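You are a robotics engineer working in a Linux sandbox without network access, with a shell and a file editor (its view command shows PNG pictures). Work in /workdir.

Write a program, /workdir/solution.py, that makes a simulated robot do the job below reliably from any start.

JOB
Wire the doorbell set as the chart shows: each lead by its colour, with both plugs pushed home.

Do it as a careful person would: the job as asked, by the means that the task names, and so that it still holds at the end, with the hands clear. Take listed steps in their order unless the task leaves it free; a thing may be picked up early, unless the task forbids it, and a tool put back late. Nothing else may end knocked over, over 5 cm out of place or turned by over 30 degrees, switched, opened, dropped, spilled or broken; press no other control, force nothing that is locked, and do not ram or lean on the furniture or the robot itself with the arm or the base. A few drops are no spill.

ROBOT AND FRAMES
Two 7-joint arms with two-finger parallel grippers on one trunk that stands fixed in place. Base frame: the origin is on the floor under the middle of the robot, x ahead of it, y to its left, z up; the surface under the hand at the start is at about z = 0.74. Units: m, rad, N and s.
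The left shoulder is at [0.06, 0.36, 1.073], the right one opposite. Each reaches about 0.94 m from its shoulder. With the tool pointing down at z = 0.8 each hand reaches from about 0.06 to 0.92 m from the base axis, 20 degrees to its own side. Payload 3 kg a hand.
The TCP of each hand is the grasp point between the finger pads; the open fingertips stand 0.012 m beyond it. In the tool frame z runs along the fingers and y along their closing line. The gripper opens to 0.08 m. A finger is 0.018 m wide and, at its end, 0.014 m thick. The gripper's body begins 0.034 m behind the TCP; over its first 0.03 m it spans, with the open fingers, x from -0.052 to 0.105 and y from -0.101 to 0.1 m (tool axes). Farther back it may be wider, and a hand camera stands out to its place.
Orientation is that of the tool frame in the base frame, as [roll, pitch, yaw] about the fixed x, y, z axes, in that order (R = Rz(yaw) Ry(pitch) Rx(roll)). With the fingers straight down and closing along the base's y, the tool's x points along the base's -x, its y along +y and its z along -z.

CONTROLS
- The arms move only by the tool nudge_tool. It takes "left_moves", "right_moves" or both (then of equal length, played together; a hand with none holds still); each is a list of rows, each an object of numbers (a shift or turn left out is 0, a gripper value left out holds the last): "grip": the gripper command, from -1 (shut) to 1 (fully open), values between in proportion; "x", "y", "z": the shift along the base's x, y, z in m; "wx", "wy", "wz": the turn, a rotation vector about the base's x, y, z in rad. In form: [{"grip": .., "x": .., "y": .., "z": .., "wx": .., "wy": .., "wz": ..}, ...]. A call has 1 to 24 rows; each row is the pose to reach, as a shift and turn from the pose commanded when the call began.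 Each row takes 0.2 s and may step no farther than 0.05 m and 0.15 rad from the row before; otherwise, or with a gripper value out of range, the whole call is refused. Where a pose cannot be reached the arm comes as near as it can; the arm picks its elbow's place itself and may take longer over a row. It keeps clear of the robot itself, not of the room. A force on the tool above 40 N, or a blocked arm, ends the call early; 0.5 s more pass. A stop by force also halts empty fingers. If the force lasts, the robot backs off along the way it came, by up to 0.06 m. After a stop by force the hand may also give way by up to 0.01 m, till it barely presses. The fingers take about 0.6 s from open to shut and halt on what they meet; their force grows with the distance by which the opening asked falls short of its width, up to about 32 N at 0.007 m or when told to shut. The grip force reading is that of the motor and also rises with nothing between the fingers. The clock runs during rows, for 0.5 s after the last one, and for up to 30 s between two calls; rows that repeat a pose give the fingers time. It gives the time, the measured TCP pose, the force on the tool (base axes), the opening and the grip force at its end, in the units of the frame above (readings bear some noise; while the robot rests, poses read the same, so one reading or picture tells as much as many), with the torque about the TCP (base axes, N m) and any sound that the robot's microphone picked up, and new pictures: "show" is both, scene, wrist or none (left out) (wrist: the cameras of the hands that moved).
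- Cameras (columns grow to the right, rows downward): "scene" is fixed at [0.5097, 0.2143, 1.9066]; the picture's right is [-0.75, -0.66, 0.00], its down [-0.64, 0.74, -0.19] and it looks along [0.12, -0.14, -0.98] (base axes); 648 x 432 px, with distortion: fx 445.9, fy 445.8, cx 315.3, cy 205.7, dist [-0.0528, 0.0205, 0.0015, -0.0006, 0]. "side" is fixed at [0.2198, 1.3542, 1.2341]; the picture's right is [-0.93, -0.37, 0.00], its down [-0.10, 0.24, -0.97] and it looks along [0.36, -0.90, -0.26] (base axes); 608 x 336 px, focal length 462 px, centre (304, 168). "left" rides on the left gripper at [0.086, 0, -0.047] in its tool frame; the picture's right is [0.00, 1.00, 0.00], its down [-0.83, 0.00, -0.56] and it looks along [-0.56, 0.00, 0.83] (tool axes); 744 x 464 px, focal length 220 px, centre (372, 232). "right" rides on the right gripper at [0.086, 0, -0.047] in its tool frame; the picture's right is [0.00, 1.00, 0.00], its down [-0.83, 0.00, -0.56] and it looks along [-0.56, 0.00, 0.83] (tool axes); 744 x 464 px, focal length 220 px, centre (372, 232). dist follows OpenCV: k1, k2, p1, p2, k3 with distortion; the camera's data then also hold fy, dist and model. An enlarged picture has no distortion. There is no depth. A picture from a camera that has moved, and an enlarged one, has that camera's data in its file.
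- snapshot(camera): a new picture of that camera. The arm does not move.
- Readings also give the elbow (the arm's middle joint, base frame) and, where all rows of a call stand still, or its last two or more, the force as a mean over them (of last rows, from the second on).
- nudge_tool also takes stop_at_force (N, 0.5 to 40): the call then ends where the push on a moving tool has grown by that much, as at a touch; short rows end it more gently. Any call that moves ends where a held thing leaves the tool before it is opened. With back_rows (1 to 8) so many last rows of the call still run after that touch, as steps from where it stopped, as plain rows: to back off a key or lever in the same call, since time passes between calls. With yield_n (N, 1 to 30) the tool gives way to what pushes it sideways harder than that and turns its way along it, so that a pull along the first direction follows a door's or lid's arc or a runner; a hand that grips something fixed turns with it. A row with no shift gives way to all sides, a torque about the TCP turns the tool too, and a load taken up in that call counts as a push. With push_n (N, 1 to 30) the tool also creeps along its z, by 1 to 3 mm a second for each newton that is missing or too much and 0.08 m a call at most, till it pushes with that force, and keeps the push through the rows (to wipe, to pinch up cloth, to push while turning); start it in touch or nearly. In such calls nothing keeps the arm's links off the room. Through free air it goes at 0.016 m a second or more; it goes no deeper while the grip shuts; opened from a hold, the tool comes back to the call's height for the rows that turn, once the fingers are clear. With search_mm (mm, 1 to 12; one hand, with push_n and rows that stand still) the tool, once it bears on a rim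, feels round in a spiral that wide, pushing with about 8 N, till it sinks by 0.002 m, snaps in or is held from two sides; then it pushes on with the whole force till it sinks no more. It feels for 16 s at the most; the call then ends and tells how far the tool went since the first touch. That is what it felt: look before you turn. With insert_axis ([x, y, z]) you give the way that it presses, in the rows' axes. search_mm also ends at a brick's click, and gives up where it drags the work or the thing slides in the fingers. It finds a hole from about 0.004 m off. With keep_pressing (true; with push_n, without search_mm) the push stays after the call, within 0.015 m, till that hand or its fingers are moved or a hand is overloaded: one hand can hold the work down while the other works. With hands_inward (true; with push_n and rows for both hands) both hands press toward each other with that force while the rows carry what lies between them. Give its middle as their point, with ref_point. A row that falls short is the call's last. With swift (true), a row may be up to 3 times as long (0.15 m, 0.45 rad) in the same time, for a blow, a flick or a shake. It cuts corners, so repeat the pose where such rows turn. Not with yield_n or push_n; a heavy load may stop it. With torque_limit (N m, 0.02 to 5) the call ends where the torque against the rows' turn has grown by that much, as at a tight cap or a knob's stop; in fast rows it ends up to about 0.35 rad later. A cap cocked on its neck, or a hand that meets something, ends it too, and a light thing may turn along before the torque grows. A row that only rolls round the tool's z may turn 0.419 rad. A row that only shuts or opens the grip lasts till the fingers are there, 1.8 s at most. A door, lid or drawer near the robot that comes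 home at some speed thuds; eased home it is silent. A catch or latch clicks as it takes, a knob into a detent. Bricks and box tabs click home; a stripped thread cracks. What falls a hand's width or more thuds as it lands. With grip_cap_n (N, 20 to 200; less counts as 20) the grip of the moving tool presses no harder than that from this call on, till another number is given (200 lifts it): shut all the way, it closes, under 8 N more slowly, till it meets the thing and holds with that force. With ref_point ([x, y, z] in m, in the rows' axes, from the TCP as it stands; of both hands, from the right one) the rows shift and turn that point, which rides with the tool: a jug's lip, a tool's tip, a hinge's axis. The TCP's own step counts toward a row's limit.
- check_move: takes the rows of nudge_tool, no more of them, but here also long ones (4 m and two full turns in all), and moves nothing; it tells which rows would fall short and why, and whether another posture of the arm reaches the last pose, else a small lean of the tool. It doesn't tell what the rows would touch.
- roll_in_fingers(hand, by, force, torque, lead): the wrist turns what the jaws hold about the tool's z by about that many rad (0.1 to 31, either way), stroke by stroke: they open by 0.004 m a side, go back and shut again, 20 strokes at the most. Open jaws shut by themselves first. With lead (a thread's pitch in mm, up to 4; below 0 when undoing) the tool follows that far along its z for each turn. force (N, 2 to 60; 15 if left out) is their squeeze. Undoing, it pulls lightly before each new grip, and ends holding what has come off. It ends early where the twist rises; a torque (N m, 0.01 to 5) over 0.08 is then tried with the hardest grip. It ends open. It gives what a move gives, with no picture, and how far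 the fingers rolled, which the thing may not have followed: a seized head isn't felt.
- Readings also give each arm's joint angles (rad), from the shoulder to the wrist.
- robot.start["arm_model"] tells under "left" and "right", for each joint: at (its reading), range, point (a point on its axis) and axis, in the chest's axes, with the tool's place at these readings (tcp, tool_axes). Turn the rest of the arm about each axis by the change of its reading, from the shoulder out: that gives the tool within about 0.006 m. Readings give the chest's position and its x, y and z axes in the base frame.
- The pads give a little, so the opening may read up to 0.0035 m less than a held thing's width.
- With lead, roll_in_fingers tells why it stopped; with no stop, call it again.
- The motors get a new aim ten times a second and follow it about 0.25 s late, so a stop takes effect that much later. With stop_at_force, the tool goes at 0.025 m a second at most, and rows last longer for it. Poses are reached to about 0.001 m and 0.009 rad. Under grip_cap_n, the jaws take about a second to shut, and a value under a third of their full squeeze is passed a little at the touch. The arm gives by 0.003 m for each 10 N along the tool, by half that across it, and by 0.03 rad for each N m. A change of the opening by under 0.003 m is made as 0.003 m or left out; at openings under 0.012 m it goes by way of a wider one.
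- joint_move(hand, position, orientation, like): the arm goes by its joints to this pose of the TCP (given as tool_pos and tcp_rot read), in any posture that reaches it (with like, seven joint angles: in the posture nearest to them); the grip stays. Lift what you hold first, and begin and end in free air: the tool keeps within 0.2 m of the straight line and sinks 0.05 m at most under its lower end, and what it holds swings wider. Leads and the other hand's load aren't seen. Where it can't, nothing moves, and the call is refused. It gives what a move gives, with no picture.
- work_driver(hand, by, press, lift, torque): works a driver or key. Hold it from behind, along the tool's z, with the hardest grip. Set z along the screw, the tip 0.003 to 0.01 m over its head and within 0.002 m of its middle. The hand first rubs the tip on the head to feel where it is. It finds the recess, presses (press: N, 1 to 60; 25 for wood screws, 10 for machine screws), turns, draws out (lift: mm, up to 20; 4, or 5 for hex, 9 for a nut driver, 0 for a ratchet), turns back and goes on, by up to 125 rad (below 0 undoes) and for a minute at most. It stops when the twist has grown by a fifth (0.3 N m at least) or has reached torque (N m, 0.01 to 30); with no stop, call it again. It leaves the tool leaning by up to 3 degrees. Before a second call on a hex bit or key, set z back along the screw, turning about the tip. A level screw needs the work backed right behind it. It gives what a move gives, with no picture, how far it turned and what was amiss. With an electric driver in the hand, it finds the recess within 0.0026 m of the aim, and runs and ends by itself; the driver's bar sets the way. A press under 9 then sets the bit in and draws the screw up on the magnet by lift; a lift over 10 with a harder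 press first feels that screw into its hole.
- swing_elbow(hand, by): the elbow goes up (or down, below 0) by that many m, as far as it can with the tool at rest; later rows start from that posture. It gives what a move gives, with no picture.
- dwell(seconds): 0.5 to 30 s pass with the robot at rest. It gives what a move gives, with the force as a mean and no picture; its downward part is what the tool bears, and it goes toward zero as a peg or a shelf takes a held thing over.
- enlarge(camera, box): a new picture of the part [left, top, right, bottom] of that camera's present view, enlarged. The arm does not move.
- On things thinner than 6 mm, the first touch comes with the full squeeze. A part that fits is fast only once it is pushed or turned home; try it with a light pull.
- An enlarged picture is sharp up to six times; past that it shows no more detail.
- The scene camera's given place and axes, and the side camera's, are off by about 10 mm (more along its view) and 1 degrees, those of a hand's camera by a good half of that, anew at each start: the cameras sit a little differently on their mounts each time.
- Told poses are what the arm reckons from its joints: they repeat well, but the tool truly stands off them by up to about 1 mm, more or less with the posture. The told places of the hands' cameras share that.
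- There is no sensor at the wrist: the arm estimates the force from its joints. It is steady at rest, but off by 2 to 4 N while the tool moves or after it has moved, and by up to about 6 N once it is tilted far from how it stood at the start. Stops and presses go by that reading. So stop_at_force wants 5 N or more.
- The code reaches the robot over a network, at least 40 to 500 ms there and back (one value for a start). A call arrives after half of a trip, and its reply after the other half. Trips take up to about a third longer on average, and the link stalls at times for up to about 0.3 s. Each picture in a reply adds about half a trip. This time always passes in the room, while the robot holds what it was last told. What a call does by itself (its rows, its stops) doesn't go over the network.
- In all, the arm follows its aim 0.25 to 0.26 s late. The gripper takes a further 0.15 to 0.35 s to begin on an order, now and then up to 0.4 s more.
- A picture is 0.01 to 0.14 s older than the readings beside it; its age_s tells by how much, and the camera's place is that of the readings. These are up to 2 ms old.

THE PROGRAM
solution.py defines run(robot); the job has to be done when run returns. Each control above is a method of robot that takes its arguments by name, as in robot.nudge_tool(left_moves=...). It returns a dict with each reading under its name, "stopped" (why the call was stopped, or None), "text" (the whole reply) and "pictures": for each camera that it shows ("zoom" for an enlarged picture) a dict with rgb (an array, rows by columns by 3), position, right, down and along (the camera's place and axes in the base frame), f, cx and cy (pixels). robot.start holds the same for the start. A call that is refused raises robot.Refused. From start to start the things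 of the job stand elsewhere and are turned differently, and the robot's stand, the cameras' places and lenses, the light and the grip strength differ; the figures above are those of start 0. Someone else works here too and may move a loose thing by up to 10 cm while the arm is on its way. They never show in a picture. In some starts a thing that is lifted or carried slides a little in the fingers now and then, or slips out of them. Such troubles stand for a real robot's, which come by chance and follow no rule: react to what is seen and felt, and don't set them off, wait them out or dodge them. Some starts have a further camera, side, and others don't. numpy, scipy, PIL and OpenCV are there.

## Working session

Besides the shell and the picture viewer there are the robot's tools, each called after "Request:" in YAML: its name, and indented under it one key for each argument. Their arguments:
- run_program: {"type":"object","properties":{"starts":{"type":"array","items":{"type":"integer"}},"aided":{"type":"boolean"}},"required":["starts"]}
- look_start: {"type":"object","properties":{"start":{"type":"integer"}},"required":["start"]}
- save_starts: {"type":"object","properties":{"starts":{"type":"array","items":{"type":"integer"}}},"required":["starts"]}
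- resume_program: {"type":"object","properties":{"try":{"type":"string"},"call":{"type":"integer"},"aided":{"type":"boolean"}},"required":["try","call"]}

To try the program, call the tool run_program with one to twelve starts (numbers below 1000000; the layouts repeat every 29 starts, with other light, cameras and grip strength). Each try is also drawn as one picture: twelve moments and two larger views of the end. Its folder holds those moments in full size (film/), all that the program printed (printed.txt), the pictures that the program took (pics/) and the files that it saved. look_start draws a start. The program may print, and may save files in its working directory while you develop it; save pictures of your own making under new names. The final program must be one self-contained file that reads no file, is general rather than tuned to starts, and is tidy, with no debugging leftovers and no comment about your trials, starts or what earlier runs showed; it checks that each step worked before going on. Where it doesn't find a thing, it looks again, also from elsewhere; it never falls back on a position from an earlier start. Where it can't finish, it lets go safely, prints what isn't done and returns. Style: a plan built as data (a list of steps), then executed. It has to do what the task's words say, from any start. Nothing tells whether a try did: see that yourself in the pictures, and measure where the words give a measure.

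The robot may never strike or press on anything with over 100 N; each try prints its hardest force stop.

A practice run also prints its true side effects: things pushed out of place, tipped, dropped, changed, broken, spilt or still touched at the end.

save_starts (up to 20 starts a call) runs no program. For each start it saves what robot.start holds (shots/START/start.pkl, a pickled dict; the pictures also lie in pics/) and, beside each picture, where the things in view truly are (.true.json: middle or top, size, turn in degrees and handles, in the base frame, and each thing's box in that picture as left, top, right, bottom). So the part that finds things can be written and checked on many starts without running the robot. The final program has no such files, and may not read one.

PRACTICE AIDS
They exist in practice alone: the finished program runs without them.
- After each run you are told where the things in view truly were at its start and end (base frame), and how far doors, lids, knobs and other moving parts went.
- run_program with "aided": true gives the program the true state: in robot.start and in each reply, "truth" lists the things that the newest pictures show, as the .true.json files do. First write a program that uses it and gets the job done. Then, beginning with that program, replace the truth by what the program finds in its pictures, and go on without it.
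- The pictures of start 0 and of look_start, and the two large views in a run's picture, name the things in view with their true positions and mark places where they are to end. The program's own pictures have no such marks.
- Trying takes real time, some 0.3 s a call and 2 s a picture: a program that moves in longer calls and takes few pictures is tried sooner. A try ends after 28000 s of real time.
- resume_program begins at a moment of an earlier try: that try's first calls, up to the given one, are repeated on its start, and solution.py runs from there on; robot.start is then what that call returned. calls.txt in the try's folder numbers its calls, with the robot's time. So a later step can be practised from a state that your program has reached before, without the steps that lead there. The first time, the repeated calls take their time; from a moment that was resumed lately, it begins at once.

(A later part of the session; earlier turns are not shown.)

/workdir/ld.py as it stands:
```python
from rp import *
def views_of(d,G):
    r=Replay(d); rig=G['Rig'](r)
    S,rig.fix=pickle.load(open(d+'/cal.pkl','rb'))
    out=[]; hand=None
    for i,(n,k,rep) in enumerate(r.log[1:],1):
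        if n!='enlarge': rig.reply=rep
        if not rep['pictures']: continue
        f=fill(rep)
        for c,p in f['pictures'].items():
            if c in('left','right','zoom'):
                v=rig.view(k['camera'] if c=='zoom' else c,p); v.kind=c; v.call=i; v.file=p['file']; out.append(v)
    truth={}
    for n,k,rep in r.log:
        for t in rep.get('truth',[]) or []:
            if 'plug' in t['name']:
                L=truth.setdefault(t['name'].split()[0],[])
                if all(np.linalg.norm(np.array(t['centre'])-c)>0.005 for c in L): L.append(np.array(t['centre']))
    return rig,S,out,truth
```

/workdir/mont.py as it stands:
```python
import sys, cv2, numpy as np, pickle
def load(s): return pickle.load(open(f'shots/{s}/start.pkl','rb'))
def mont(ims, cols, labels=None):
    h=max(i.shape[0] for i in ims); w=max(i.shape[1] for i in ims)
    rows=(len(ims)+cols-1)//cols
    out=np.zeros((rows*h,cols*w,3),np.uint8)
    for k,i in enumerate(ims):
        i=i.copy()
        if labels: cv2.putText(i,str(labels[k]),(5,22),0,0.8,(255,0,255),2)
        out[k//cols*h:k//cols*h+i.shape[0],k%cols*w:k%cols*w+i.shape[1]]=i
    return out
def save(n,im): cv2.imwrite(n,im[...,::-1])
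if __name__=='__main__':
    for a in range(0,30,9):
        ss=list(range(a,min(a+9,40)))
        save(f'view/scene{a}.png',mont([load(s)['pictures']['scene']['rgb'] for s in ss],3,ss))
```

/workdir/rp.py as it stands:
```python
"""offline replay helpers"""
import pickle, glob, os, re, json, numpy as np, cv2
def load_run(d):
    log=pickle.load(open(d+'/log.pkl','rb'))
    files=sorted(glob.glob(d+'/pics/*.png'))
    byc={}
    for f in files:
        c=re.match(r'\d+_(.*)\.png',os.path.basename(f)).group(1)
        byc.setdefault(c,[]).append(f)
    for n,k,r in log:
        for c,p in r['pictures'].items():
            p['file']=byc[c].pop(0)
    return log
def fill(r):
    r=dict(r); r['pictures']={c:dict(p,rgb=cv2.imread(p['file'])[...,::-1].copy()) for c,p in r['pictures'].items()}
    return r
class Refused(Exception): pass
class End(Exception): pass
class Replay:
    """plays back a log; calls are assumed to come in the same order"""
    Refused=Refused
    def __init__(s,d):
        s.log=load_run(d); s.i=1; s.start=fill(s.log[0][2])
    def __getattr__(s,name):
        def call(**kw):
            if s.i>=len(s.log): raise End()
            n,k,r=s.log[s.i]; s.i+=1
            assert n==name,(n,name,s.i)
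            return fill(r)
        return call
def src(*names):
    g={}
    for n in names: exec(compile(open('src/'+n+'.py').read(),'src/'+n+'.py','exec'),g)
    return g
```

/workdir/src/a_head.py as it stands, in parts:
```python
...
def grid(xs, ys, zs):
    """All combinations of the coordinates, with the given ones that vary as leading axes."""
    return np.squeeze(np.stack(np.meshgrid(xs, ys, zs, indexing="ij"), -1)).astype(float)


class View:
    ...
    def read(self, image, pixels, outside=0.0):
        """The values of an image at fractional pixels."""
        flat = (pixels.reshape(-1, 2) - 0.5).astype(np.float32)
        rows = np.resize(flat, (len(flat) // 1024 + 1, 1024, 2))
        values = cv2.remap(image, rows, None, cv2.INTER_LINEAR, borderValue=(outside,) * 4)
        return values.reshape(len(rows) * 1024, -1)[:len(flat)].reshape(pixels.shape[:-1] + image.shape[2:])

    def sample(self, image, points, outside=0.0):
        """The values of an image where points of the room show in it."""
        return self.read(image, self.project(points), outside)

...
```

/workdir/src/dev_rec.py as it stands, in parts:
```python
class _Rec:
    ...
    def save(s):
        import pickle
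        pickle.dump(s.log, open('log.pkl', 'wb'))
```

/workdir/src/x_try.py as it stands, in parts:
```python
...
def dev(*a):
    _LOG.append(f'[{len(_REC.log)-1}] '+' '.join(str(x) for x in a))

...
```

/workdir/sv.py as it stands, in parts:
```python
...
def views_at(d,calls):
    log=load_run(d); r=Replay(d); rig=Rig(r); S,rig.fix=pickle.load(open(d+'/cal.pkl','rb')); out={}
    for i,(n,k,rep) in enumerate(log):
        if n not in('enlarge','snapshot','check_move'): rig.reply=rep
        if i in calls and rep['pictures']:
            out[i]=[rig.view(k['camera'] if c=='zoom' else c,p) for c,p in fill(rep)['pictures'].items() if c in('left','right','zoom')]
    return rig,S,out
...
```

```bash
cd /workdir && cat > res.py <<'E'
"""res.py prefix : truth summary is only in the tool reply; this prints dev failures"""
import sys,glob,re
for d in sorted(glob.glob(f'runs/{sys.argv[1]}_*'),key=lambda s:int(s.split('start')[1])):
    L=open(d+'/dev.txt').read().splitlines()
    print(d,sum('# ' in l for l in L),'tries')
    for l in L:
        if re.search('FAIL|GAVE|Trace|Error|search|pop',l): print('   ',l[:170])
E
python3 res.py 010; ls runs/010_start0
```

```text
runs/010_start0 13 tries
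    [154] FAIL the blue plug was not seen clearly
    [180] search stopped in row 10 (right hand): it sank and bears again, or is held from two sides; the commanded pose is now the measured one ['heard: snap'] [  4.766  -0.3
runs/010_start1 26 tries
    [105] FAIL the green plug was not seen clearly
    [111] FAIL the fingers met something on their way down 0.0039
    [117] FAIL the fingers met something on their way down 0.0039
    [123] FAIL the fingers met something on their way down 0.0048
    [129] FAIL the fingers met something on their way down 0.0051
    [135] FAIL the green plug was not seen clearly
    [141] FAIL the fingers met something on their way down 0.0041
    [147] FAIL the fingers met something on their way down 0.0036
    [153] FAIL the fingers met something on their way down 0.0052
    [159] FAIL the fingers met something on their way down 0.0039
    [165] FAIL the fingers met something on their way down 0.0050
    [166] GAVE UP the green lead is not in both of its sockets
    [192] FAIL the white plug was not seen clearly
    [235] search stopped in row 10 (left hand): it sank and bears again, or is held from two sides; the commanded pose is now the measured one [] [ -4.847   2.187  -1.743 -40
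    [235] FAIL the plug did not snap in
runs/010_start2 20 tries
    [60] carried None 0.0034 [-0.8, -0.7, 1.9] ['heard: pop']
    [70] carried None 0.0028 [-0.5, -1.3, 2.6] ['heard: pop']
    [83] carried None 0.0141 [-0.5, -0.2, 2.3] ['heard: pop']
    [145] search None [] [ -0.585   0.029  -7.868   5.56  -18.992] [-7.0, 6.3, -0.7]
    [145] FAIL the plug did not snap in
    [172] FAIL the left hand did not arrive
    [183] FAIL the left hand did not arrive
    [193] FAIL the left hand did not arrive
    [199] FAIL the left hand did not arrive
    [205] FAIL the left hand did not arrive
    [224] Traceback (most recent call last):
runs/010_start3 24 tries
    [111] FAIL the fingers met something on their way down 0.0037
    [119] FAIL the fingers met something on their way down 0.0228
    [127] FAIL the fingers met something on their way down 0.0227
    [159] FAIL the fingers met something on their way down 0.0045
    [183] search None [] [ -2.941  -0.646   4.082  12.551 -27.893] [-10.1, 3.1, 2.8]
    [183] FAIL the plug did not snap in
    [239] search None [] [-0.441 -0.946  7.282 20.769  5.019] [-9.7, 15.7, 2.6]
    [239] FAIL the plug did not snap in
    [255] search None [] [ 9.659  6.054  2.782  1.713 -4.842] [-8.4, 2.3, -4.9]
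    [255] FAIL the plug did not snap in
    [284] search None [] [  0.159  -1.346   6.382   4.802 -31.997] [-7.5, 4.0, 0.6]
    [284] FAIL the plug did not snap in
    [300] search stopped in row 10 (right hand): it sank and bears again, or is held from two sides; the commanded pose is now the measured one [] [ 9.559  1.854  2.482 -0.23
    [300] FAIL the plug did not snap in
    [316] GAVE UP the white lead is not in both of its sockets
runs/010_start4 19 tries
    [136] search None [] [ 6.467 -3.142  5.779  2.911 10.999] [-10.2, 5.3, 2.4]
    [136] FAIL the plug did not snap in
    [154] search None [] [ 7.617  0.558  7.706 -3.975 -4.685] [-11.8, 3.4, 0.0]
    [154] FAIL the plug did not snap in
    [160] FAIL the blue plug does not show where it was
    [163] FAIL the blue plug does not show where it was
    [166] FAIL the blue plug does not show where it was
    [169] FAIL the blue plug does not show where it was
    [172] FAIL the blue plug does not show where it was
    [175] FAIL the blue plug does not show where it was
    [178] FAIL the blue plug does not show where it was
    [193] FAIL the fingers met something on their way down 0.0108
    [194] GAVE UP the blue lead is not in both of its sockets
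runs/010_start5 27 tries
    [96] FAIL the fingers met something on their way down 0.0107
    [104] FAIL the red plug could not be made out
    [110] FAIL the red plug does not show where it was
    [159] carried None 0.0026 [-1.7, 1.0, 0.3] ['heard: pop']
    [166] FAIL the red plug does not show where it was
    [169] FAIL the red plug does not show where it was
    [172] FAIL the red plug does not show where it was
    [180] FAIL the fingers met something on their way down 0.0039
    [181] GAVE UP the red lead is not in both of its sockets
    [192] carried None 0.0139 [-0.2, 1.4, 0.9] ['heard: pop']
    [205] carried None 0.0142 [-0.9, -0.1, -0.5] ['heard: pop']
    [215] FAIL the fingers met something on their way down 0.0145
runs/010_start8 28 tries
    [39] FAIL the plug is not squarely between the fingers 0.0086
    [114] FAIL the plug is not squarely between the fingers 0.0
    [142] search None [] [-7.761  0.057 -0.225 15.898 57.994] [-7.0, 1.3, -0.2]
    [142] FAIL the plug did not snap in
    [192] FAIL the blue plug was not seen clearly
    [227] FAIL the fingers met something on their way down 0.0055
    [238] FAIL the plug is not squarely between the fingers 0.0191
    [246] FAIL the white plug was not seen clearly
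    [254] FAIL the white plug was not seen clearly
    [307] search stopped in row 10 (left hand): it sank and bears again, or is held from two sides; the commanded pose is now the measured one ['heard: snap'] [  1.603  -1.07
runs/010_start11 10 tries
runs/010_start16 11 tries
    [130] search stopped in row 10 (left hand): it sank and bears again, or is held from two sides; the commanded pose is now the measured one ['heard: snap'] [   5.002   -0.
runs/010_start20 23 tries
    [59] search None [] [  0.461   0.656   4.505   9.066 -60.946] [-7.3, -7.0, -2.2]
    [59] FAIL the plug did not snap in
    [75] search stopped in row 10 (right hand): the force on the tool passed its limit at 40 N (the readings are from after the stop); the commanded pose is now the measured 
    [75] FAIL the plug did not snap in
    [102] search stopped in row 10 (right hand): it sank and bears again, or is held from two sides; the commanded pose is now the measured one [] [  9.661   4.156   5.605  -
    [102] FAIL the plug did not snap in
    [231] FAIL the plug is not squarely between the fingers 0.0
    [241] carried None 0.0028 [-1.1, 0.2, 2.6] ['heard: pop']
    [255] carried None 0.0288 [0.3, -1.8, 1.8] ['heard: pop']
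    [266] FAIL the plug is not squarely between the fingers 0.0164
    [277] FAIL the plug is not squarely between the fingers 0.0024
    [290] carried None 0.0288 [-0.7, -1.2, 1.6] ['heard: pop']
    [294] FAIL the hands were stopped on the way to look (stopped in row 8 (right hand): the force on the tool passed its limit at 40 N (the readings are from after the stop)
    [295] FAIL the hands were stopped on the way to look (stopped in row 3 (right hand): the force on the tool passed its limit at 40 N (the readings are from after the stop)
    [296] FAIL the hands were stopped on the way to look (stopped in row 2 (right hand): the force on the tool passed its limit at 40 N (the readings are from after the stop)
    [306] carried None 0.0154 [-0.4, -2.2, 2.1] ['heard: pop']
    [310] search stopped in row 10 (left hand): the force on the tool passed its limit at 40 N (the readings are from after the stop); the commanded pose is now the measured 
    [310] FAIL the plug did not snap in
    [325] GAVE UP the white lead is not in both of its sockets
    [326] Traceback (most recent call last):
runs/010_start23 15 tries
    [177] search None [] [-2.824 -0.531  4.118  1.447 -2.   ] [-5.7, 5.4, 0.6]
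    [177] FAIL the plug did not snap in
runs/010_start27 24 tries
    [28] FAIL the fingers met something on their way down 0.0041
    [36] carried None 0.0029 [3.9, 1.1, 0.5] ['heard: pop']
    [48] carried None 0.0023 [-0.2, 0.3, 0.7] ['heard: pop']
    [58] FAIL the fingers met something on their way down 0.0096
    [70] carried None 0.0021 [2.5, -1.3, 1.0] ['heard: pop']
    [82] carried None 0.0139 [3.4, 1.8, -0.7] ['heard: pop']
    [92] carried None 0.002 [2.0, 0.4, 0.1] ['heard: pop']
    [105] carried None 0.0139 [-0.3, 0.2, 0.7] ['heard: pop']
    [210] FAIL the fingers met something on their way down 0.0086
cal.pkl
calls.txt
dev.txt
film
film.png
log.pkl
pics
printed.txt
solution.py
```

```bash
cd /workdir && cut -c1-150 runs/010_start2/dev.txt | sed -n '1,200p' | grep -v "close" ; python3 sv.py runs/010_start2 all
```

```text
[7] ['red', 'blue', 'green', 'white']
[7] # red 3 t=19 [ 0.643 -0.031  1.457] 3.3 ('left', 'ends', 0, -1.6) 0.0 [ 0.599 -0.006  1.857]
[14] shut True 0.0019 0.0288 26.9 [0.6, 0.5, 3.4]
[15] carried None 0.0288 [0.2, -0.4, 3.0] []
[19] # red 3 t=44 [ 0.598 -0.006  1.771] 0.4 ('right', 'sides', -0.01, 0) 0.25 None
[26] shut False 0.0002 0.0139 27.7 [1.2, -0.8, 1.8]
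[28] carried None 0.014 [-2.9, 0.0, 0.6] []
[31] push True ['heard: snap'] [-0.9  0.3 -0.3 -4.  -6. ] [-4.2, -1.5, 1.0]
[34] # red 0 t=75 [ 0.694 -0.035  1.447] 7.0 ('left', 'cable', np.float64(-0.14), np.float64(-0.7)) 0.0 [ 0.599 -0.006  1.847]
[39] shut False 0.001 0.0028 27.2 [-0.7, 0.8, 4.4]
[40] carried None 0.0028 [0.2, -0.6, 2.2] []
[44] # red 0 t=97 [ 0.707 -0.034  1.042] 6.6 ('right', 'cable', np.float64(-0.12), np.float64(-0.3)) 0.0 [ 0.599 -0.006  1.842]
[49] shut True 0.0024 0.0028 26.8 [-1.6, 0.1, 2.8]
[50] carried None 0.0028 [-1.2, 2.2, 1.3] []
[54] # red 0 t=119 [ 0.666 -0.     1.401] 5.3 ('left', 'cable', np.float64(-0.03), np.float64(-0.6)) 0.0 [0.599 0.019 1.801]
[59] shut False 0.0013 0.0034 27.5 [0.8, 0.0, 4.6]
[60] carried None 0.0034 [-0.8, -0.7, 1.9] ['heard: pop']
[64] # red 0 t=141 [0.672 0.029 1.082] 6.2 ('left', 'cable', np.float64(-0.09), np.float64(2.9)) 0.0 [0.579 0.044 1.882]
[69] shut False 0.0018 0.0028 27.2 [-0.7, -0.1, 4.0]
[70] carried None 0.0028 [-0.5, -1.3, 2.6] ['heard: pop']
[74] # red 0 t=165 [0.594 0.087 1.218] 0.4 ('right', 'sides', -0.01, 0) 0.33 None
[81] shut False -0.0006 0.0141 26.9 [0.0, 1.3, 2.5]
[83] carried None 0.0141 [-0.5, -0.2, 2.3] ['heard: pop']
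[86] push True ['heard: snap'] [  0.3   0.7  -1.    0.1 -13. ] [-0.2, -1.4, -1.4]
[89] # blue 1 t=195 [ 0.598  0.15  -1.342] 3.1 ('left', 'sides', 0, 0) 0.2 [ 0.539 -0.131 -1.742]
[96] shut False -0.0004 0.0141 27.0 [0.1, -1.0, 1.5]
[98] carried None 0.0141 [-0.2, -1.2, 1.3] []
[102] # blue 1 t=224 [ 0.54  -0.13  -1.593] 0.9 ('right', 'sides', -0.01, 3.1) -0.62 None
[109] shut False -0.0 0.0141 27.0 [-0.4, -1.7, 1.4]
[111] carried None 0.0141 [-2.5, 0.8, 0.4] []
[114] push False ['heard: snap'] [ 4.3  0.6 -0.   2.3 14. ] [-23.3, -2.8, 2.4]
[118] # blue 5 t=259 [0.68  0.157 0.254] 0.2 ('left', 'sides', -0.01, 0) 0.25 None
[125] shut False -0.0002 0.0141 26.9 [-0.4, -1.0, 2.3]
[126] carried None 0.0141 [-0.5, -1.3, 3.0] []
[129] push True ['heard: snap'] [-0.3 -0.1 -0.9 -1.2  3. ] [0.2, -0.6, 1.2]
[132] # green 4 t=283 [ 0.513 -0.023  1.394] 0.7 ('right', 'sides', -0.01, 0) 0.25 None
[139] shut False -0.001 0.0144 27.1 [-1.1, -1.3, 2.6]
[141] carried None 0.0144 [-1.7, 0.6, 1.3] []
[144] push True [] [-4.2  0.3 -0.4  0.5 -4. ] [-4.3, -1.3, -0.2]
[145] search None [] [ -0.585   0.029  -7.868   5.56  -18.992] [-7.0, 6.3, -0.7]
[145] FAIL the plug did not snap in
[148] # green 7 t=328 [ 0.462 -0.019  1.372] 1.0 ('left', 'sides', -0.01, 3.1) -0.62 None
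[155] shut False -0.0002 0.0141 26.8 [-0.3, -0.1, 1.9]
[157] carried None 0.0141 [-0.8, -1.3, 0.5] []
[160] push True ['heard: snap'] [ 0.6 -0.1 -0.3 -4.  14. ] [3.5, 0.3, 0.4]
[164] # green 4 t=362 [ 0.635  0.365 -2.751] 5.6 ('left', 'cable', np.float64(-0.04), np.float64(2.8)) 0.2 [ 0.579  0.344 -2.751]
[172] FAIL the left hand did not arrive
[175] # green 4 t=377 [ 0.535  0.245 -2.388] 5.6 ('left', 'cable', np.float64(-0.04), np.float64(3.2)) 0.0 [ 0.599  0.194 -1.588]
[183] FAIL the left hand did not arrive
[185] # green 4 t=391 [0.685 0.065 0.126] 6.9 ('left', 'cable', np.float64(-0.05), np.float64(-0.1)) -0.2 [0.599 0.219 1.326]
[193] FAIL the left hand did not arrive
[195] # green 4 t=402 [0.689 0.065 0.064] 7.4 ('left', 'cable', np.float64(-0.06), np.float64(6.1)) 0.0 [0.599 0.269 1.264]
[199] FAIL the left hand did not arrive
[201] # green 4 t=411 [0.687 0.067 0.203] 7.7 ('left', 'cable', np.float64(-0.06), np.float64(6.0)) 0.0 [0.599 0.244 1.403]
[205] FAIL the left hand did not arrive
[207] # green 4 t=419 [0.687 0.067 0.19 ] 8.2 ('right', 'cable', np.float64(-0.06), np.float64(6.0)) 0.0 [0.599 0.244 1.39 ]
[213] shut True 0.0035 0.0029 27.1 [1.8, -2.0, 2.8]
[215] carried None 0.0029 [-0.3, 0.3, -0.7] []
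[219] # green 4 t=441 [0.698 0.189 0.283] 4.3 ('left', 'sides', -0.01, 0) 0.35 [0.599 0.294 1.483]
[222] # green 4 t=446 [0.698 0.188 0.329] 5.5 ('left', 'cable', np.float64(-0.05), np.float64(-0.2)) 0.0 [0.599 0.294 1.529]
[224] Traceback (most recent call last):
  File "solution.py", line 1016, in run
    try: job.wire(c,wiring[c])
         ~~~~~~~~^^^^^^^^^^^^^
  File "solution.py", line 945, in wire
    self.take_hold(grasp, plug)
    ~~~~~~~~~~~~~~^^^^^^^^^^^^^
  File "solution.py", line 845, in take_hold
    rig.move({hand: [moved(pose, z=rig.pose(hand)[2] - pose[2])]})
    ~~~~~~~~^^^^^^^^^^^^^^^^^^^^^^^^^^^^^^^^^^^^^^^^^^^^^^^^^^^^^^
  File "solution.py", line 179, in move
    stopped = self.nudge(show=show if first + 22 >= count else "none", **moves, **options)
  File "solution.py", line 158, in nudge
    self.reply = self.robot.nudge_tool(**arguments)
                 ~~~~~~~~~~~~~~~~~~~~~^^^^^^^^^^^^^
  File "solution.py", line 990, in call
    rep = getattr(s._r, name)(**kw)
           ~~~~~~~~~~~~^^
Refused: row 1 steps farther than a row can; nothing moved
```

View /workdir/view/a.png

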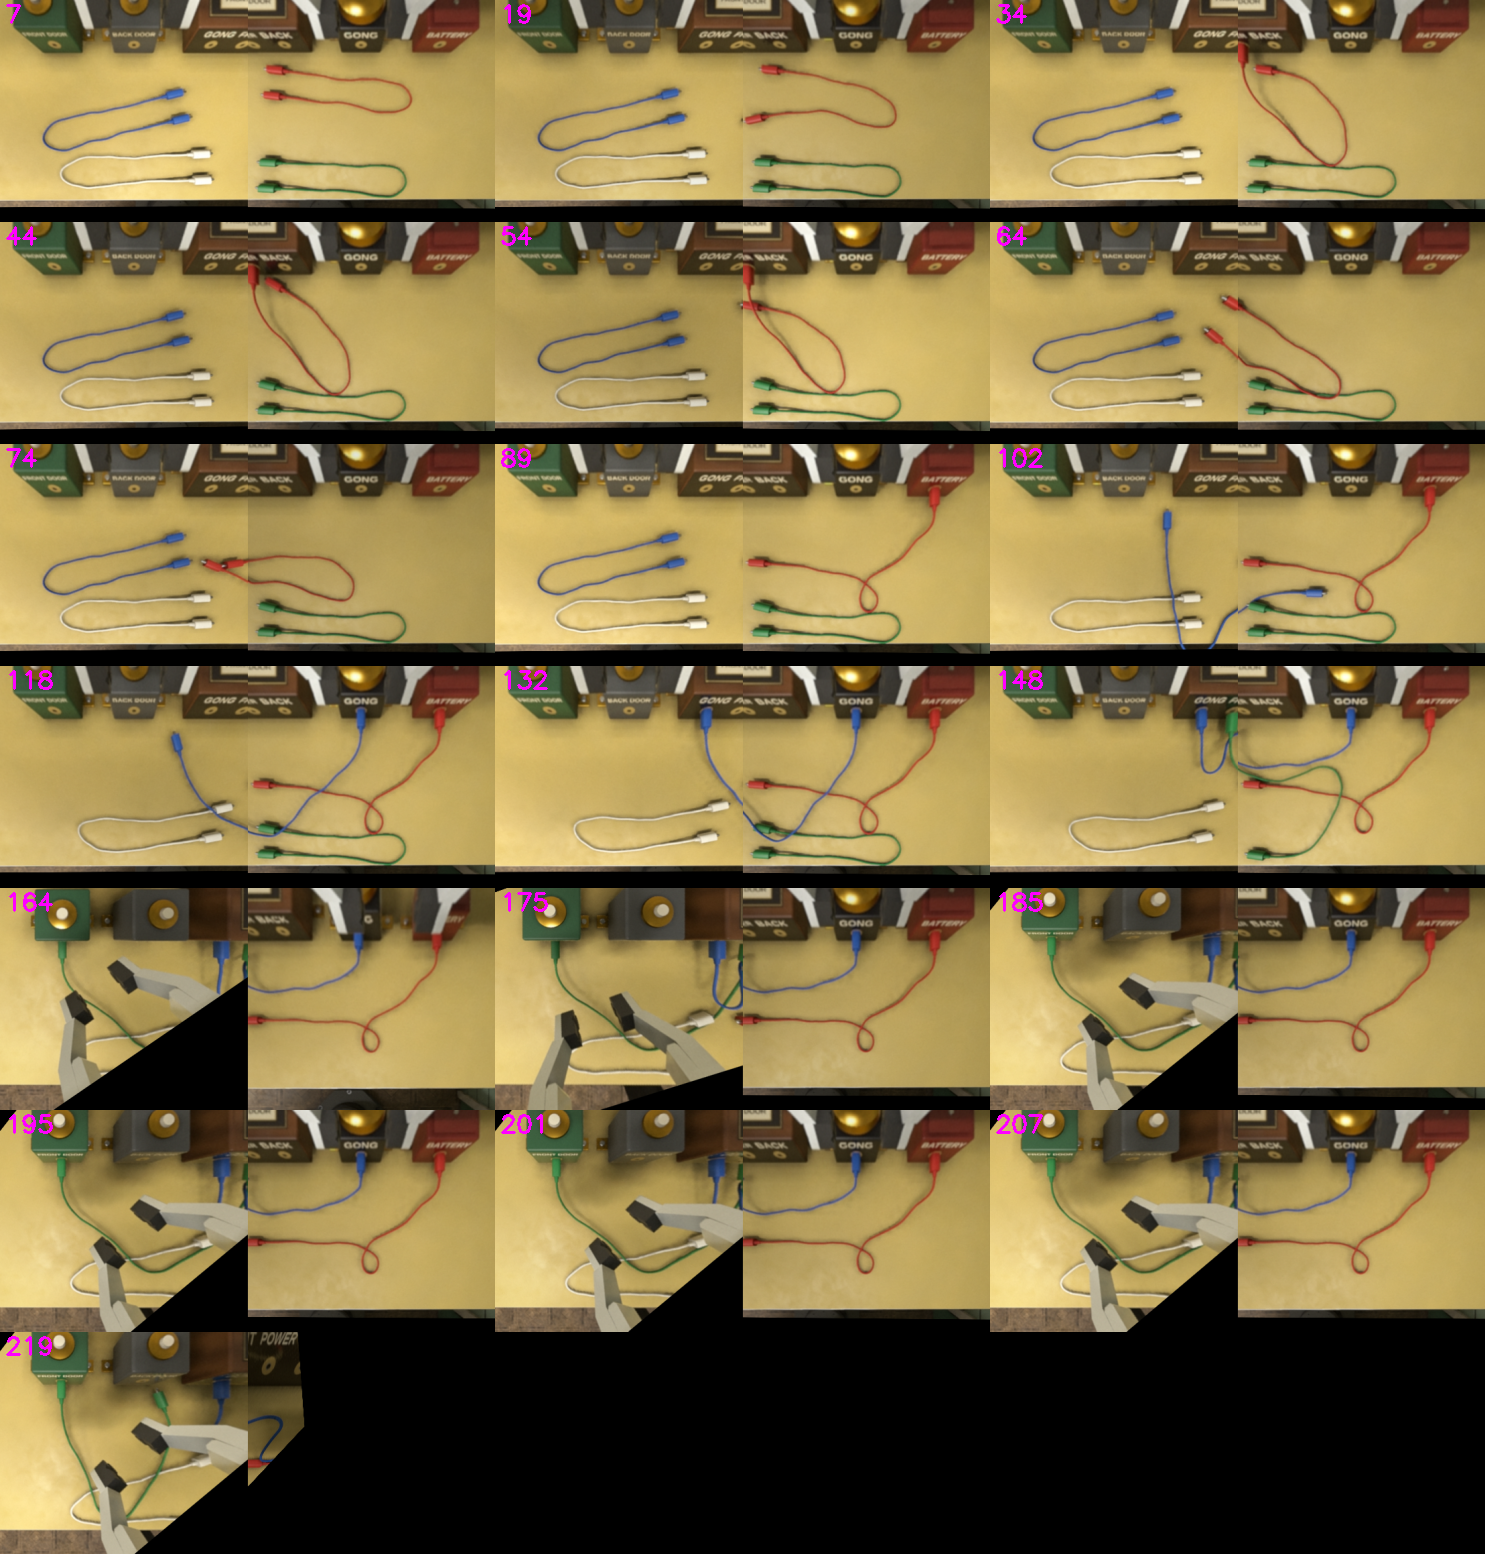

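```bash
cd /workdir && cat > jl.py <<'E'
"""jl.py run from to : calls with poses"""
from rp import *
import sys
np.set_printoptions(precision=2, suppress=True, linewidth=200)
log=pickle.load(open(sys.argv[1]+'/log.pkl','rb'))
for i in range(int(sys.argv[2]),int(sys.argv[3])+1):
    n,k,r=log[i]
    if n=='enlarge': continue
    for h in('left','right'):
        if h+'_moves' in k or k.get('hand')==h:
            print(i,h[0],len(k.get(h+'_moves',[])),np.round(r[h+'_tool_pos'],3).tolist(),np.array(r[h+'_tcp_rot']),'j',np.array(r[h+'_joint angles']),'F',r[h+'_wrist_force'],r[h+'_finger_gap'],(r['stopped'] or '')[:90])
E
python3 jl.py runs/010_start2 155 166; python3 -c "
import pickle
log=pickle.load(open('runs/010_start2/log.pkl','rb'))
print(log[163][2]['text'][:600]); print(log[0][2]['arm_model']['left']['range'])"; python3 sv.py runs/010_start1 all;  cut -c1-150 runs/010_start1/dev.txt | grep -v "close\|carried\|shut\|FAIL" | head -24
```

```text
155 l 1 [0.46, -0.025, 0.759] [ 3.14 -0.62  1.44] j [ 0.65  0.79  0.27  1.77 -0.69  1.18 -0.36] F [-0.3, -0.1, 1.9] 0.0141 
156 l 22 [0.586, 0.209, 0.856] [-3.14 -0.62  0.61] j [ 0.24  0.33  0.08  2.3  -1.37  0.52 -0.98] F [-0.4, -0.6, 1.9] 0.0141 
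157 l 15 [0.678, 0.38, 0.802] [-3.14 -0.62  0.01] j [-0.34  0.68  0.21  1.87 -2.43  0.01 -0.93] F [-0.8, -1.3, 0.5] 0.0141 
158 l 6 [0.682, 0.38, 0.781] [-3.14 -0.62 -0.  ] j [-0.37  0.74  0.24  1.83 -2.47  0.04 -0.93] F [0.7, -0.9, 2.4] 0.0141 
160 l 14 [0.708, 0.38, 0.781] [ 3.14 -0.61 -0.  ] j [-0.24  0.79  0.09  1.71 -2.33 -0.07 -0.99] F [3.5, 0.3, 0.4] 0.0141 stopped in row 14 (left hand): the force on the tool changed by as much as was asked; the 
161 l 1 [0.708, 0.379, 0.781] [ 3.14 -0.61 -0.  ] j [-0.24  0.79  0.1   1.72 -2.33 -0.06 -0.99] F [1.7, -0.6, 0.6] 0.0291 
162 l 6 [0.707, 0.379, 0.879] [ 3.14 -0.61 -0.  ] j [ 0.1   0.62 -0.31  1.74 -2.2  -0.3  -0.95] F [1.1, -0.6, 1.1] 0.0291 
163 l 22 [0.694, 0.352, 0.894] [ 3.13 -0.55  0.62] j [ 0.65  0.85 -0.76  1.48 -2.84 -0.57  0.61] F [0.8, 0.3, 0.8] 0.0291 
163 r 22 [0.598, -0.252, 0.964] [-3.14 -0.24  3.14] j [-0.97  0.79  1.36  1.94 -0.69  1.35  0.68] F [-2.0, -2.7, 2.2] 0.0293 
164 l 8 [0.693, 0.352, 0.894] [ 3.13 -0.55  0.64] j [ 0.65  0.85 -0.77  1.49 -2.84 -0.57  0.61] F [2.2, 0.4, 1.5] 0.0291 
164 r 8 [0.598, -0.251, 0.964] [ 3.14 -0.23  3.14] j [-0.97  0.79  1.36  1.94 -0.69  1.34  0.68] F [-0.7, -2.1, 1.0] 0.0293 
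165 l 22 [0.693, 0.352, 0.894] [ 3.13 -0.55  0.65] j [ 0.66  0.85 -0.78  1.48 -2.84 -0.57  0.62] F [1.6, 1.0, 1.5] 0.0241 
165 r 22 [0.574, -0.277, 0.976] [ 3.14 -0.2   3.14] j [-1.15  0.74  1.47  2.07 -0.7   1.3   0.66] F [0.0, -0.3, 2.6] 0.0242 
166 l 4 [0.691, 0.352, 0.896] [ 3.11 -0.56  0.7 ] j [ 0.69  0.87 -0.81  1.49 -2.83 -0.58  0.68] F [1.3, -0.7, 1.8] 0.0241 
166 r 4 [0.574, -0.277, 0.976] [ 3.14 -0.2   3.14] j [-1.15  0.74  1.47  2.07 -0.7   1.3   0.66] F [-0.6, -0.4, 2.9] 0.0242 
time_s: 361.6
left_tool_pos: [0.6935, 0.3518, 0.8936]
left_tcp_rot: [3.134, -0.551, 0.624]
left_wrist_force: [0.8, 0.3, 0.8]
left_ft_torque: [-0.07, 0.09, 0.21]
left_finger_gap: 0.0291
left_gripper_force: 0.1
left_joint angles: [0.648, 0.855, -0.764, 1.482, -2.843, -0.569, 0.606]
left_elbow: [0.316, 0.2381, 1.236]
left hand out of reach, approached as far as the arm can: row 7 (row 7: joint 5, 6 at its end (1 is at the shoulder); short by 0.006 m and 0.14 rad)
right_tool_pos: [0.5984, -0.2516, 0.9644]
right_tcp_rot: [-3.142, -0.237, 3.14]
right_wrist_force: [-2.0, -2.7, 2.2]
right_ft_torque: [
[[-2.86234, 2.86234], [-1.72788, 1.72788], [-2.86234, 2.86234], [0.10472, 3.03687], [-2.86234, 2.86234], [-0.57596, 3.12414], [-3.64774, 2.07694]]
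[7] ['red', 'blue', 'green', 'white']
[7] # red 3 t=21 [ 0.674 -0.15   0.971] 0.2 ('right', 'sides', -0.01, 0) 0.25 None
[18] push True ['heard: snap'] [  1.9  -0.2   0.5   0.3 -11. ] [0.0, -1.7, 1.2]
[21] # red 0 t=51 [ 0.718 -0.179  0.651] 0.2 ('right', 'sides', -0.01, 0) 0.33 None
[32] push True ['heard: snap'] [  1.1  -0.2   0.   -2.4 -12. ] [-1.8, -1.5, -0.6]
[35] # blue 1 t=79 [ 0.682  0.206 -1.081] 4.1 ('left', 'sides', -0.01, 0) 0.35 [ 0.588 -0.031 -1.481]
[48] # blue 1 t=111 [ 0.588 -0.03  -1.504] 1.0 ('right', 'sides', -0.01, 3.1) -0.62 None
[60] push True ['heard: snap'] [-0.2  0.4 -0.4  1.1  8. ] [0.0, -2.8, -1.5]
[64] # blue 5 t=149 [0.744 0.213 0.915] 10.4 ('left', 'cable', np.float64(-0.12), np.float64(3.1)) 0.0 [ 0.568 -0.081  1.315]
[75] # blue 5 t=182 [ 0.598 -0.091  1.794] 1.3 ('left', 'sides', -0.01, 3.1) -0.35 None
[87] push True ['heard: snap'] [-1.1  0.3 -0.3 -1.2  6. ] [-3.0, 2.0, -1.8]
[91] # green 4 t=221 [ 0.608 -0.245 -2.433] 5.1 ('right', 'cable', np.float64(-0.04), np.float64(3.7)) 0.0 [ 0.568 -0.306 -2.433]
[101] # green 7 t=248 [ 0.673 -0.059  1.099] 4.9 ('left', 'ends', 0, -1.6) 0.3 [0.648 0.194 1.499]
[107] # green 4 t=262 [ 0.65  -0.053  1.32 ] 5.0 ('left', 'cable', np.float64(-0.05), np.float64(3.1)) 0.0 [0.628 0.094 1.32 ]
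[113] # green 4 t=283 [ 0.65  -0.053  1.314] 5.5 ('left', 'cable', np.float64(-0.05), np.float64(-0.1)) 0.0 [0.628 0.094 1.314]
[119] # green 7 t=301 [ 0.673 -0.059  1.092] 5.4 ('left', 'cable', np.float64(-0.06), np.float64(3.3)) 0.0 [0.648 0.194 1.492]
[125] # green 7 t=322 [ 0.673 -0.058  1.097] 5.9 ('right', 'cable', np.float64(-0.06), np.float64(0.2)) 0.0 [0.648 0.194 1.497]
[131] # green 7 t=340 [ 0.673 -0.058  1.113] 6.3 ('left', 'ends', 0, -1.6) 0.0 [0.648 0.319 1.513]
[137] # green 4 t=354 [ 0.649 -0.052  1.307] 6.3 ('left', 'cable', np.float64(-0.06), np.float64(3.1)) 0.0 [0.648 0.119 1.307]
[143] # green 4 t=375 [ 0.65  -0.051  1.294] 6.8 ('right', 'cable', np.float64(-0.06), np.float64(-0.0)) 0.0 [0.648 0.119 1.294]
[149] # green 7 t=392 [ 0.673 -0.058  1.125] 6.5 ('right', 'cable', np.float64(-0.06), np.float64(0.1)) 0.0 [0.648 0.194 1.525]
[155] # green 4 t=410 [ 0.649 -0.051  1.284] 7.3 ('right', 'cable', np.float64(-0.05), np.float64(-0.1)) 0.0 [0.628 0.094 1.284]
[161] # green 7 t=427 [ 0.673 -0.058  1.122] 7.2 ('left', 'cable', np.float64(-0.08), np.float64(3.3)) 0.0 [0.648 0.344 1.522]
[166] GAVE UP the green lead is not in both of its sockets
```

View /workdir/view/a.png

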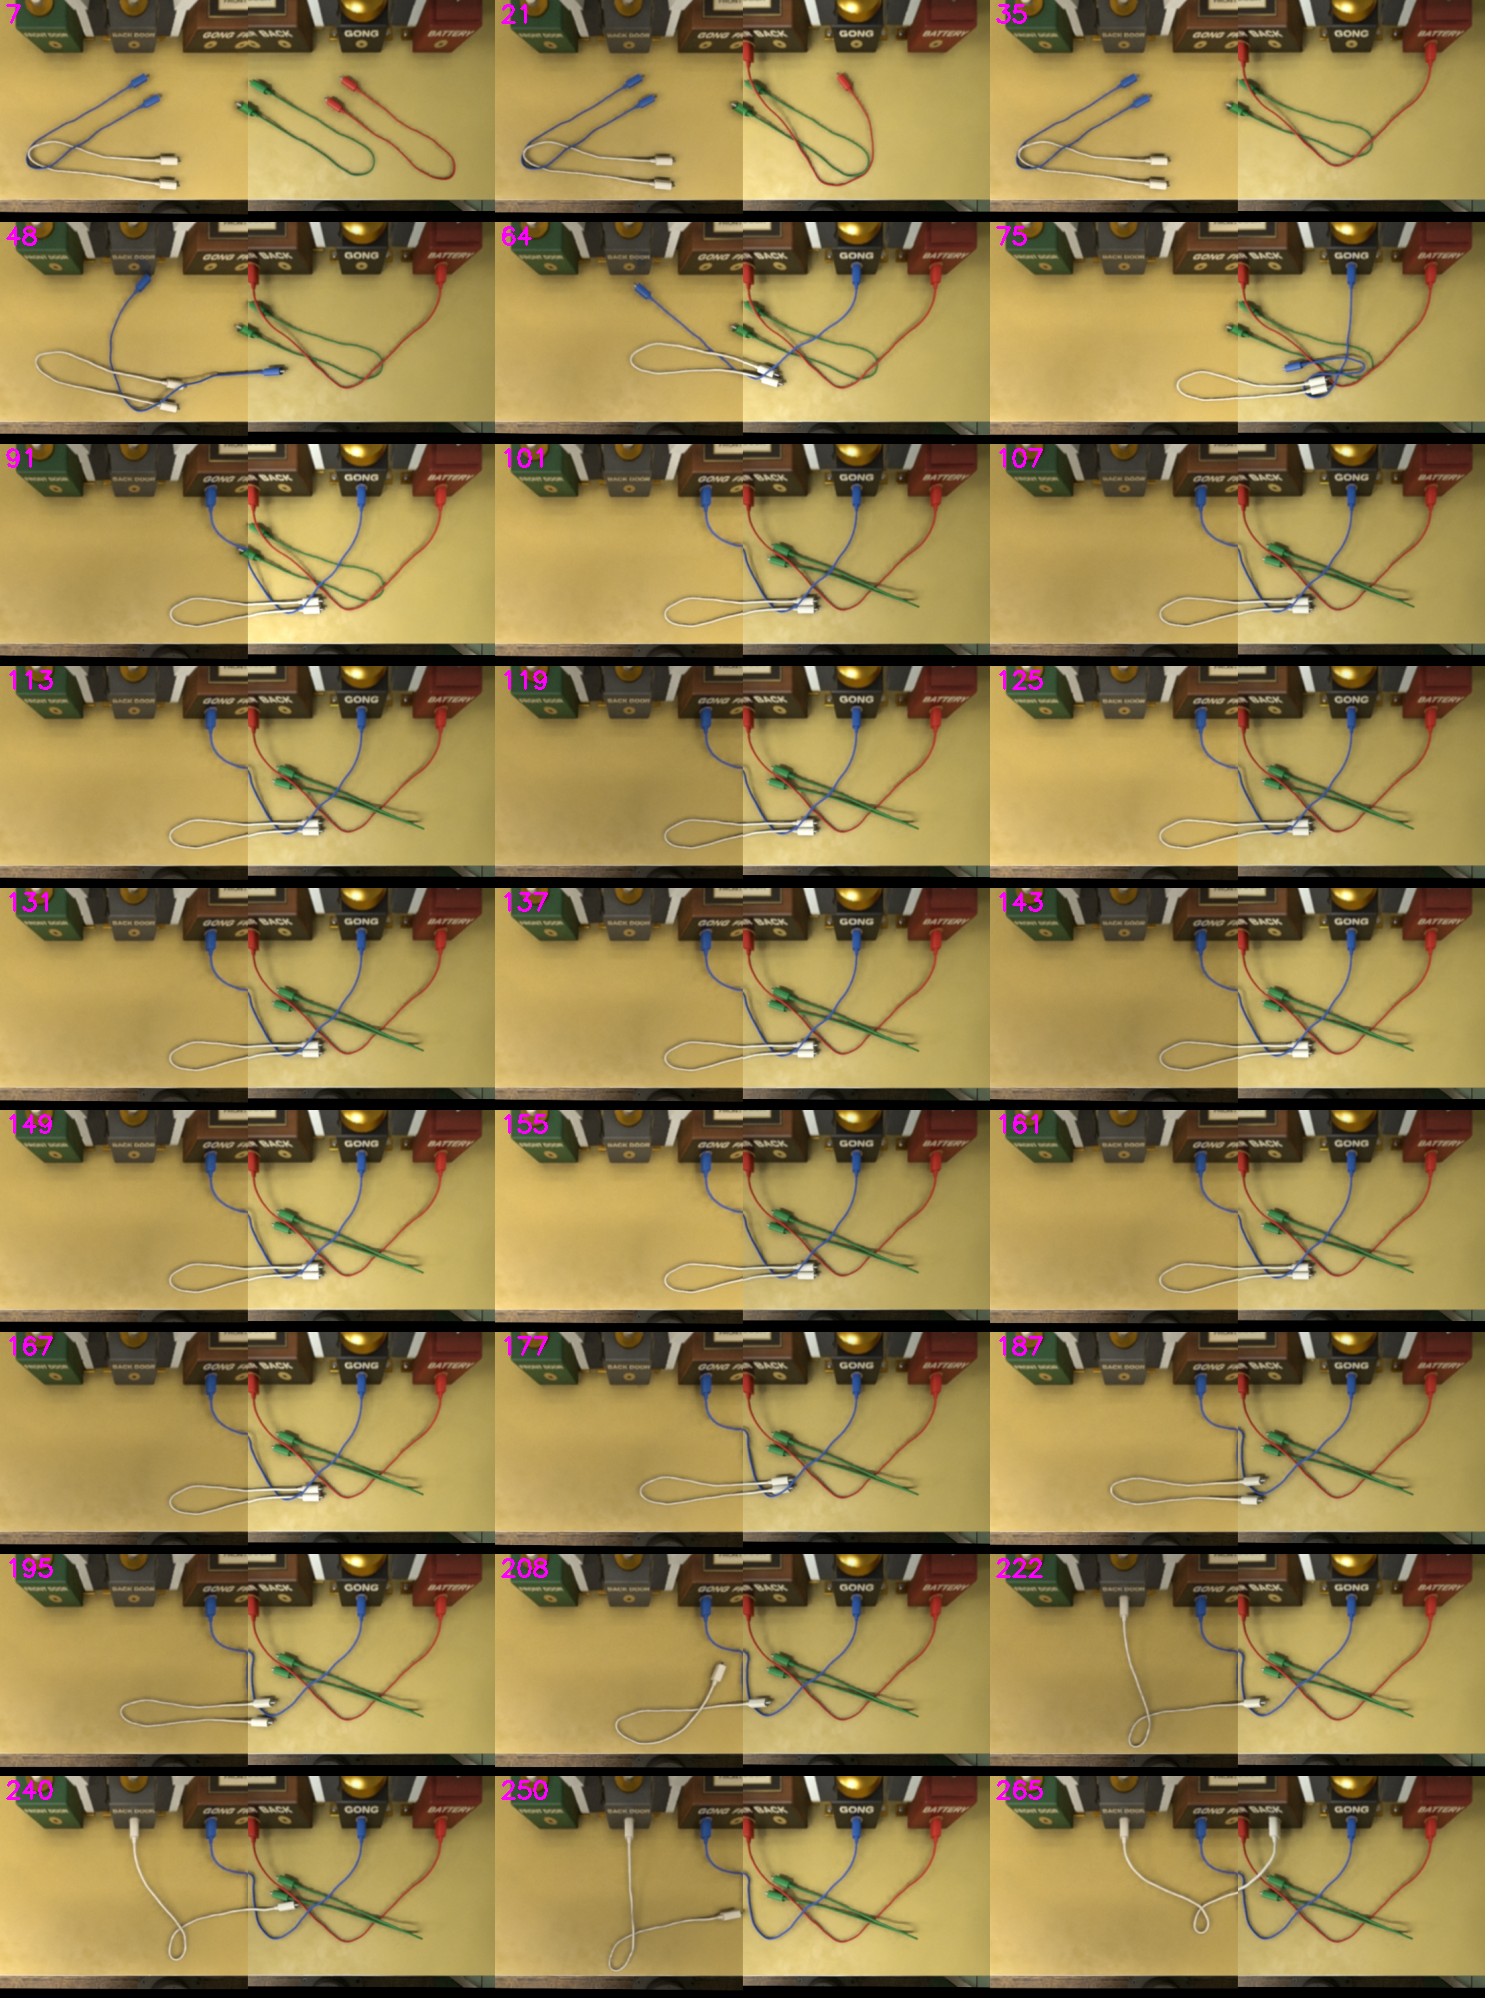

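```bash
cd /workdir && cat > t15.py <<'E'
from sv import *
ims=[];labs=[]
for d in sorted(glob.glob('runs/010_*'),key=lambda s:int(s.split('start')[1])):
    log=load_run(d); c=[i for i,(n,k,r) in enumerate(log) if i>6 and len(r['pictures'])==2][0]
    rig,S,out=views_at(d,[c]); vs=out[c]
    X=S[:,0].mean();Y=S[:,1].mean();res=0.002
    P=grid(np.arange(X+0.14,X-0.33,-res),np.arange(Y+0.72,Y-0.72,-res),0.745)
    a={v.hand:v.sample(v.rgb,P) for v in vs}
    ims.append(np.where((P[...,1:2]>Y),a['left'],a['right']).astype('u1')); labs.append(f"{d.split('start')[1]} {X:.2f} {Y:.2f}")
save('view/a.png',mont(ims,2,labs))
E
python3 t15.py
```

```text
(no output)
```

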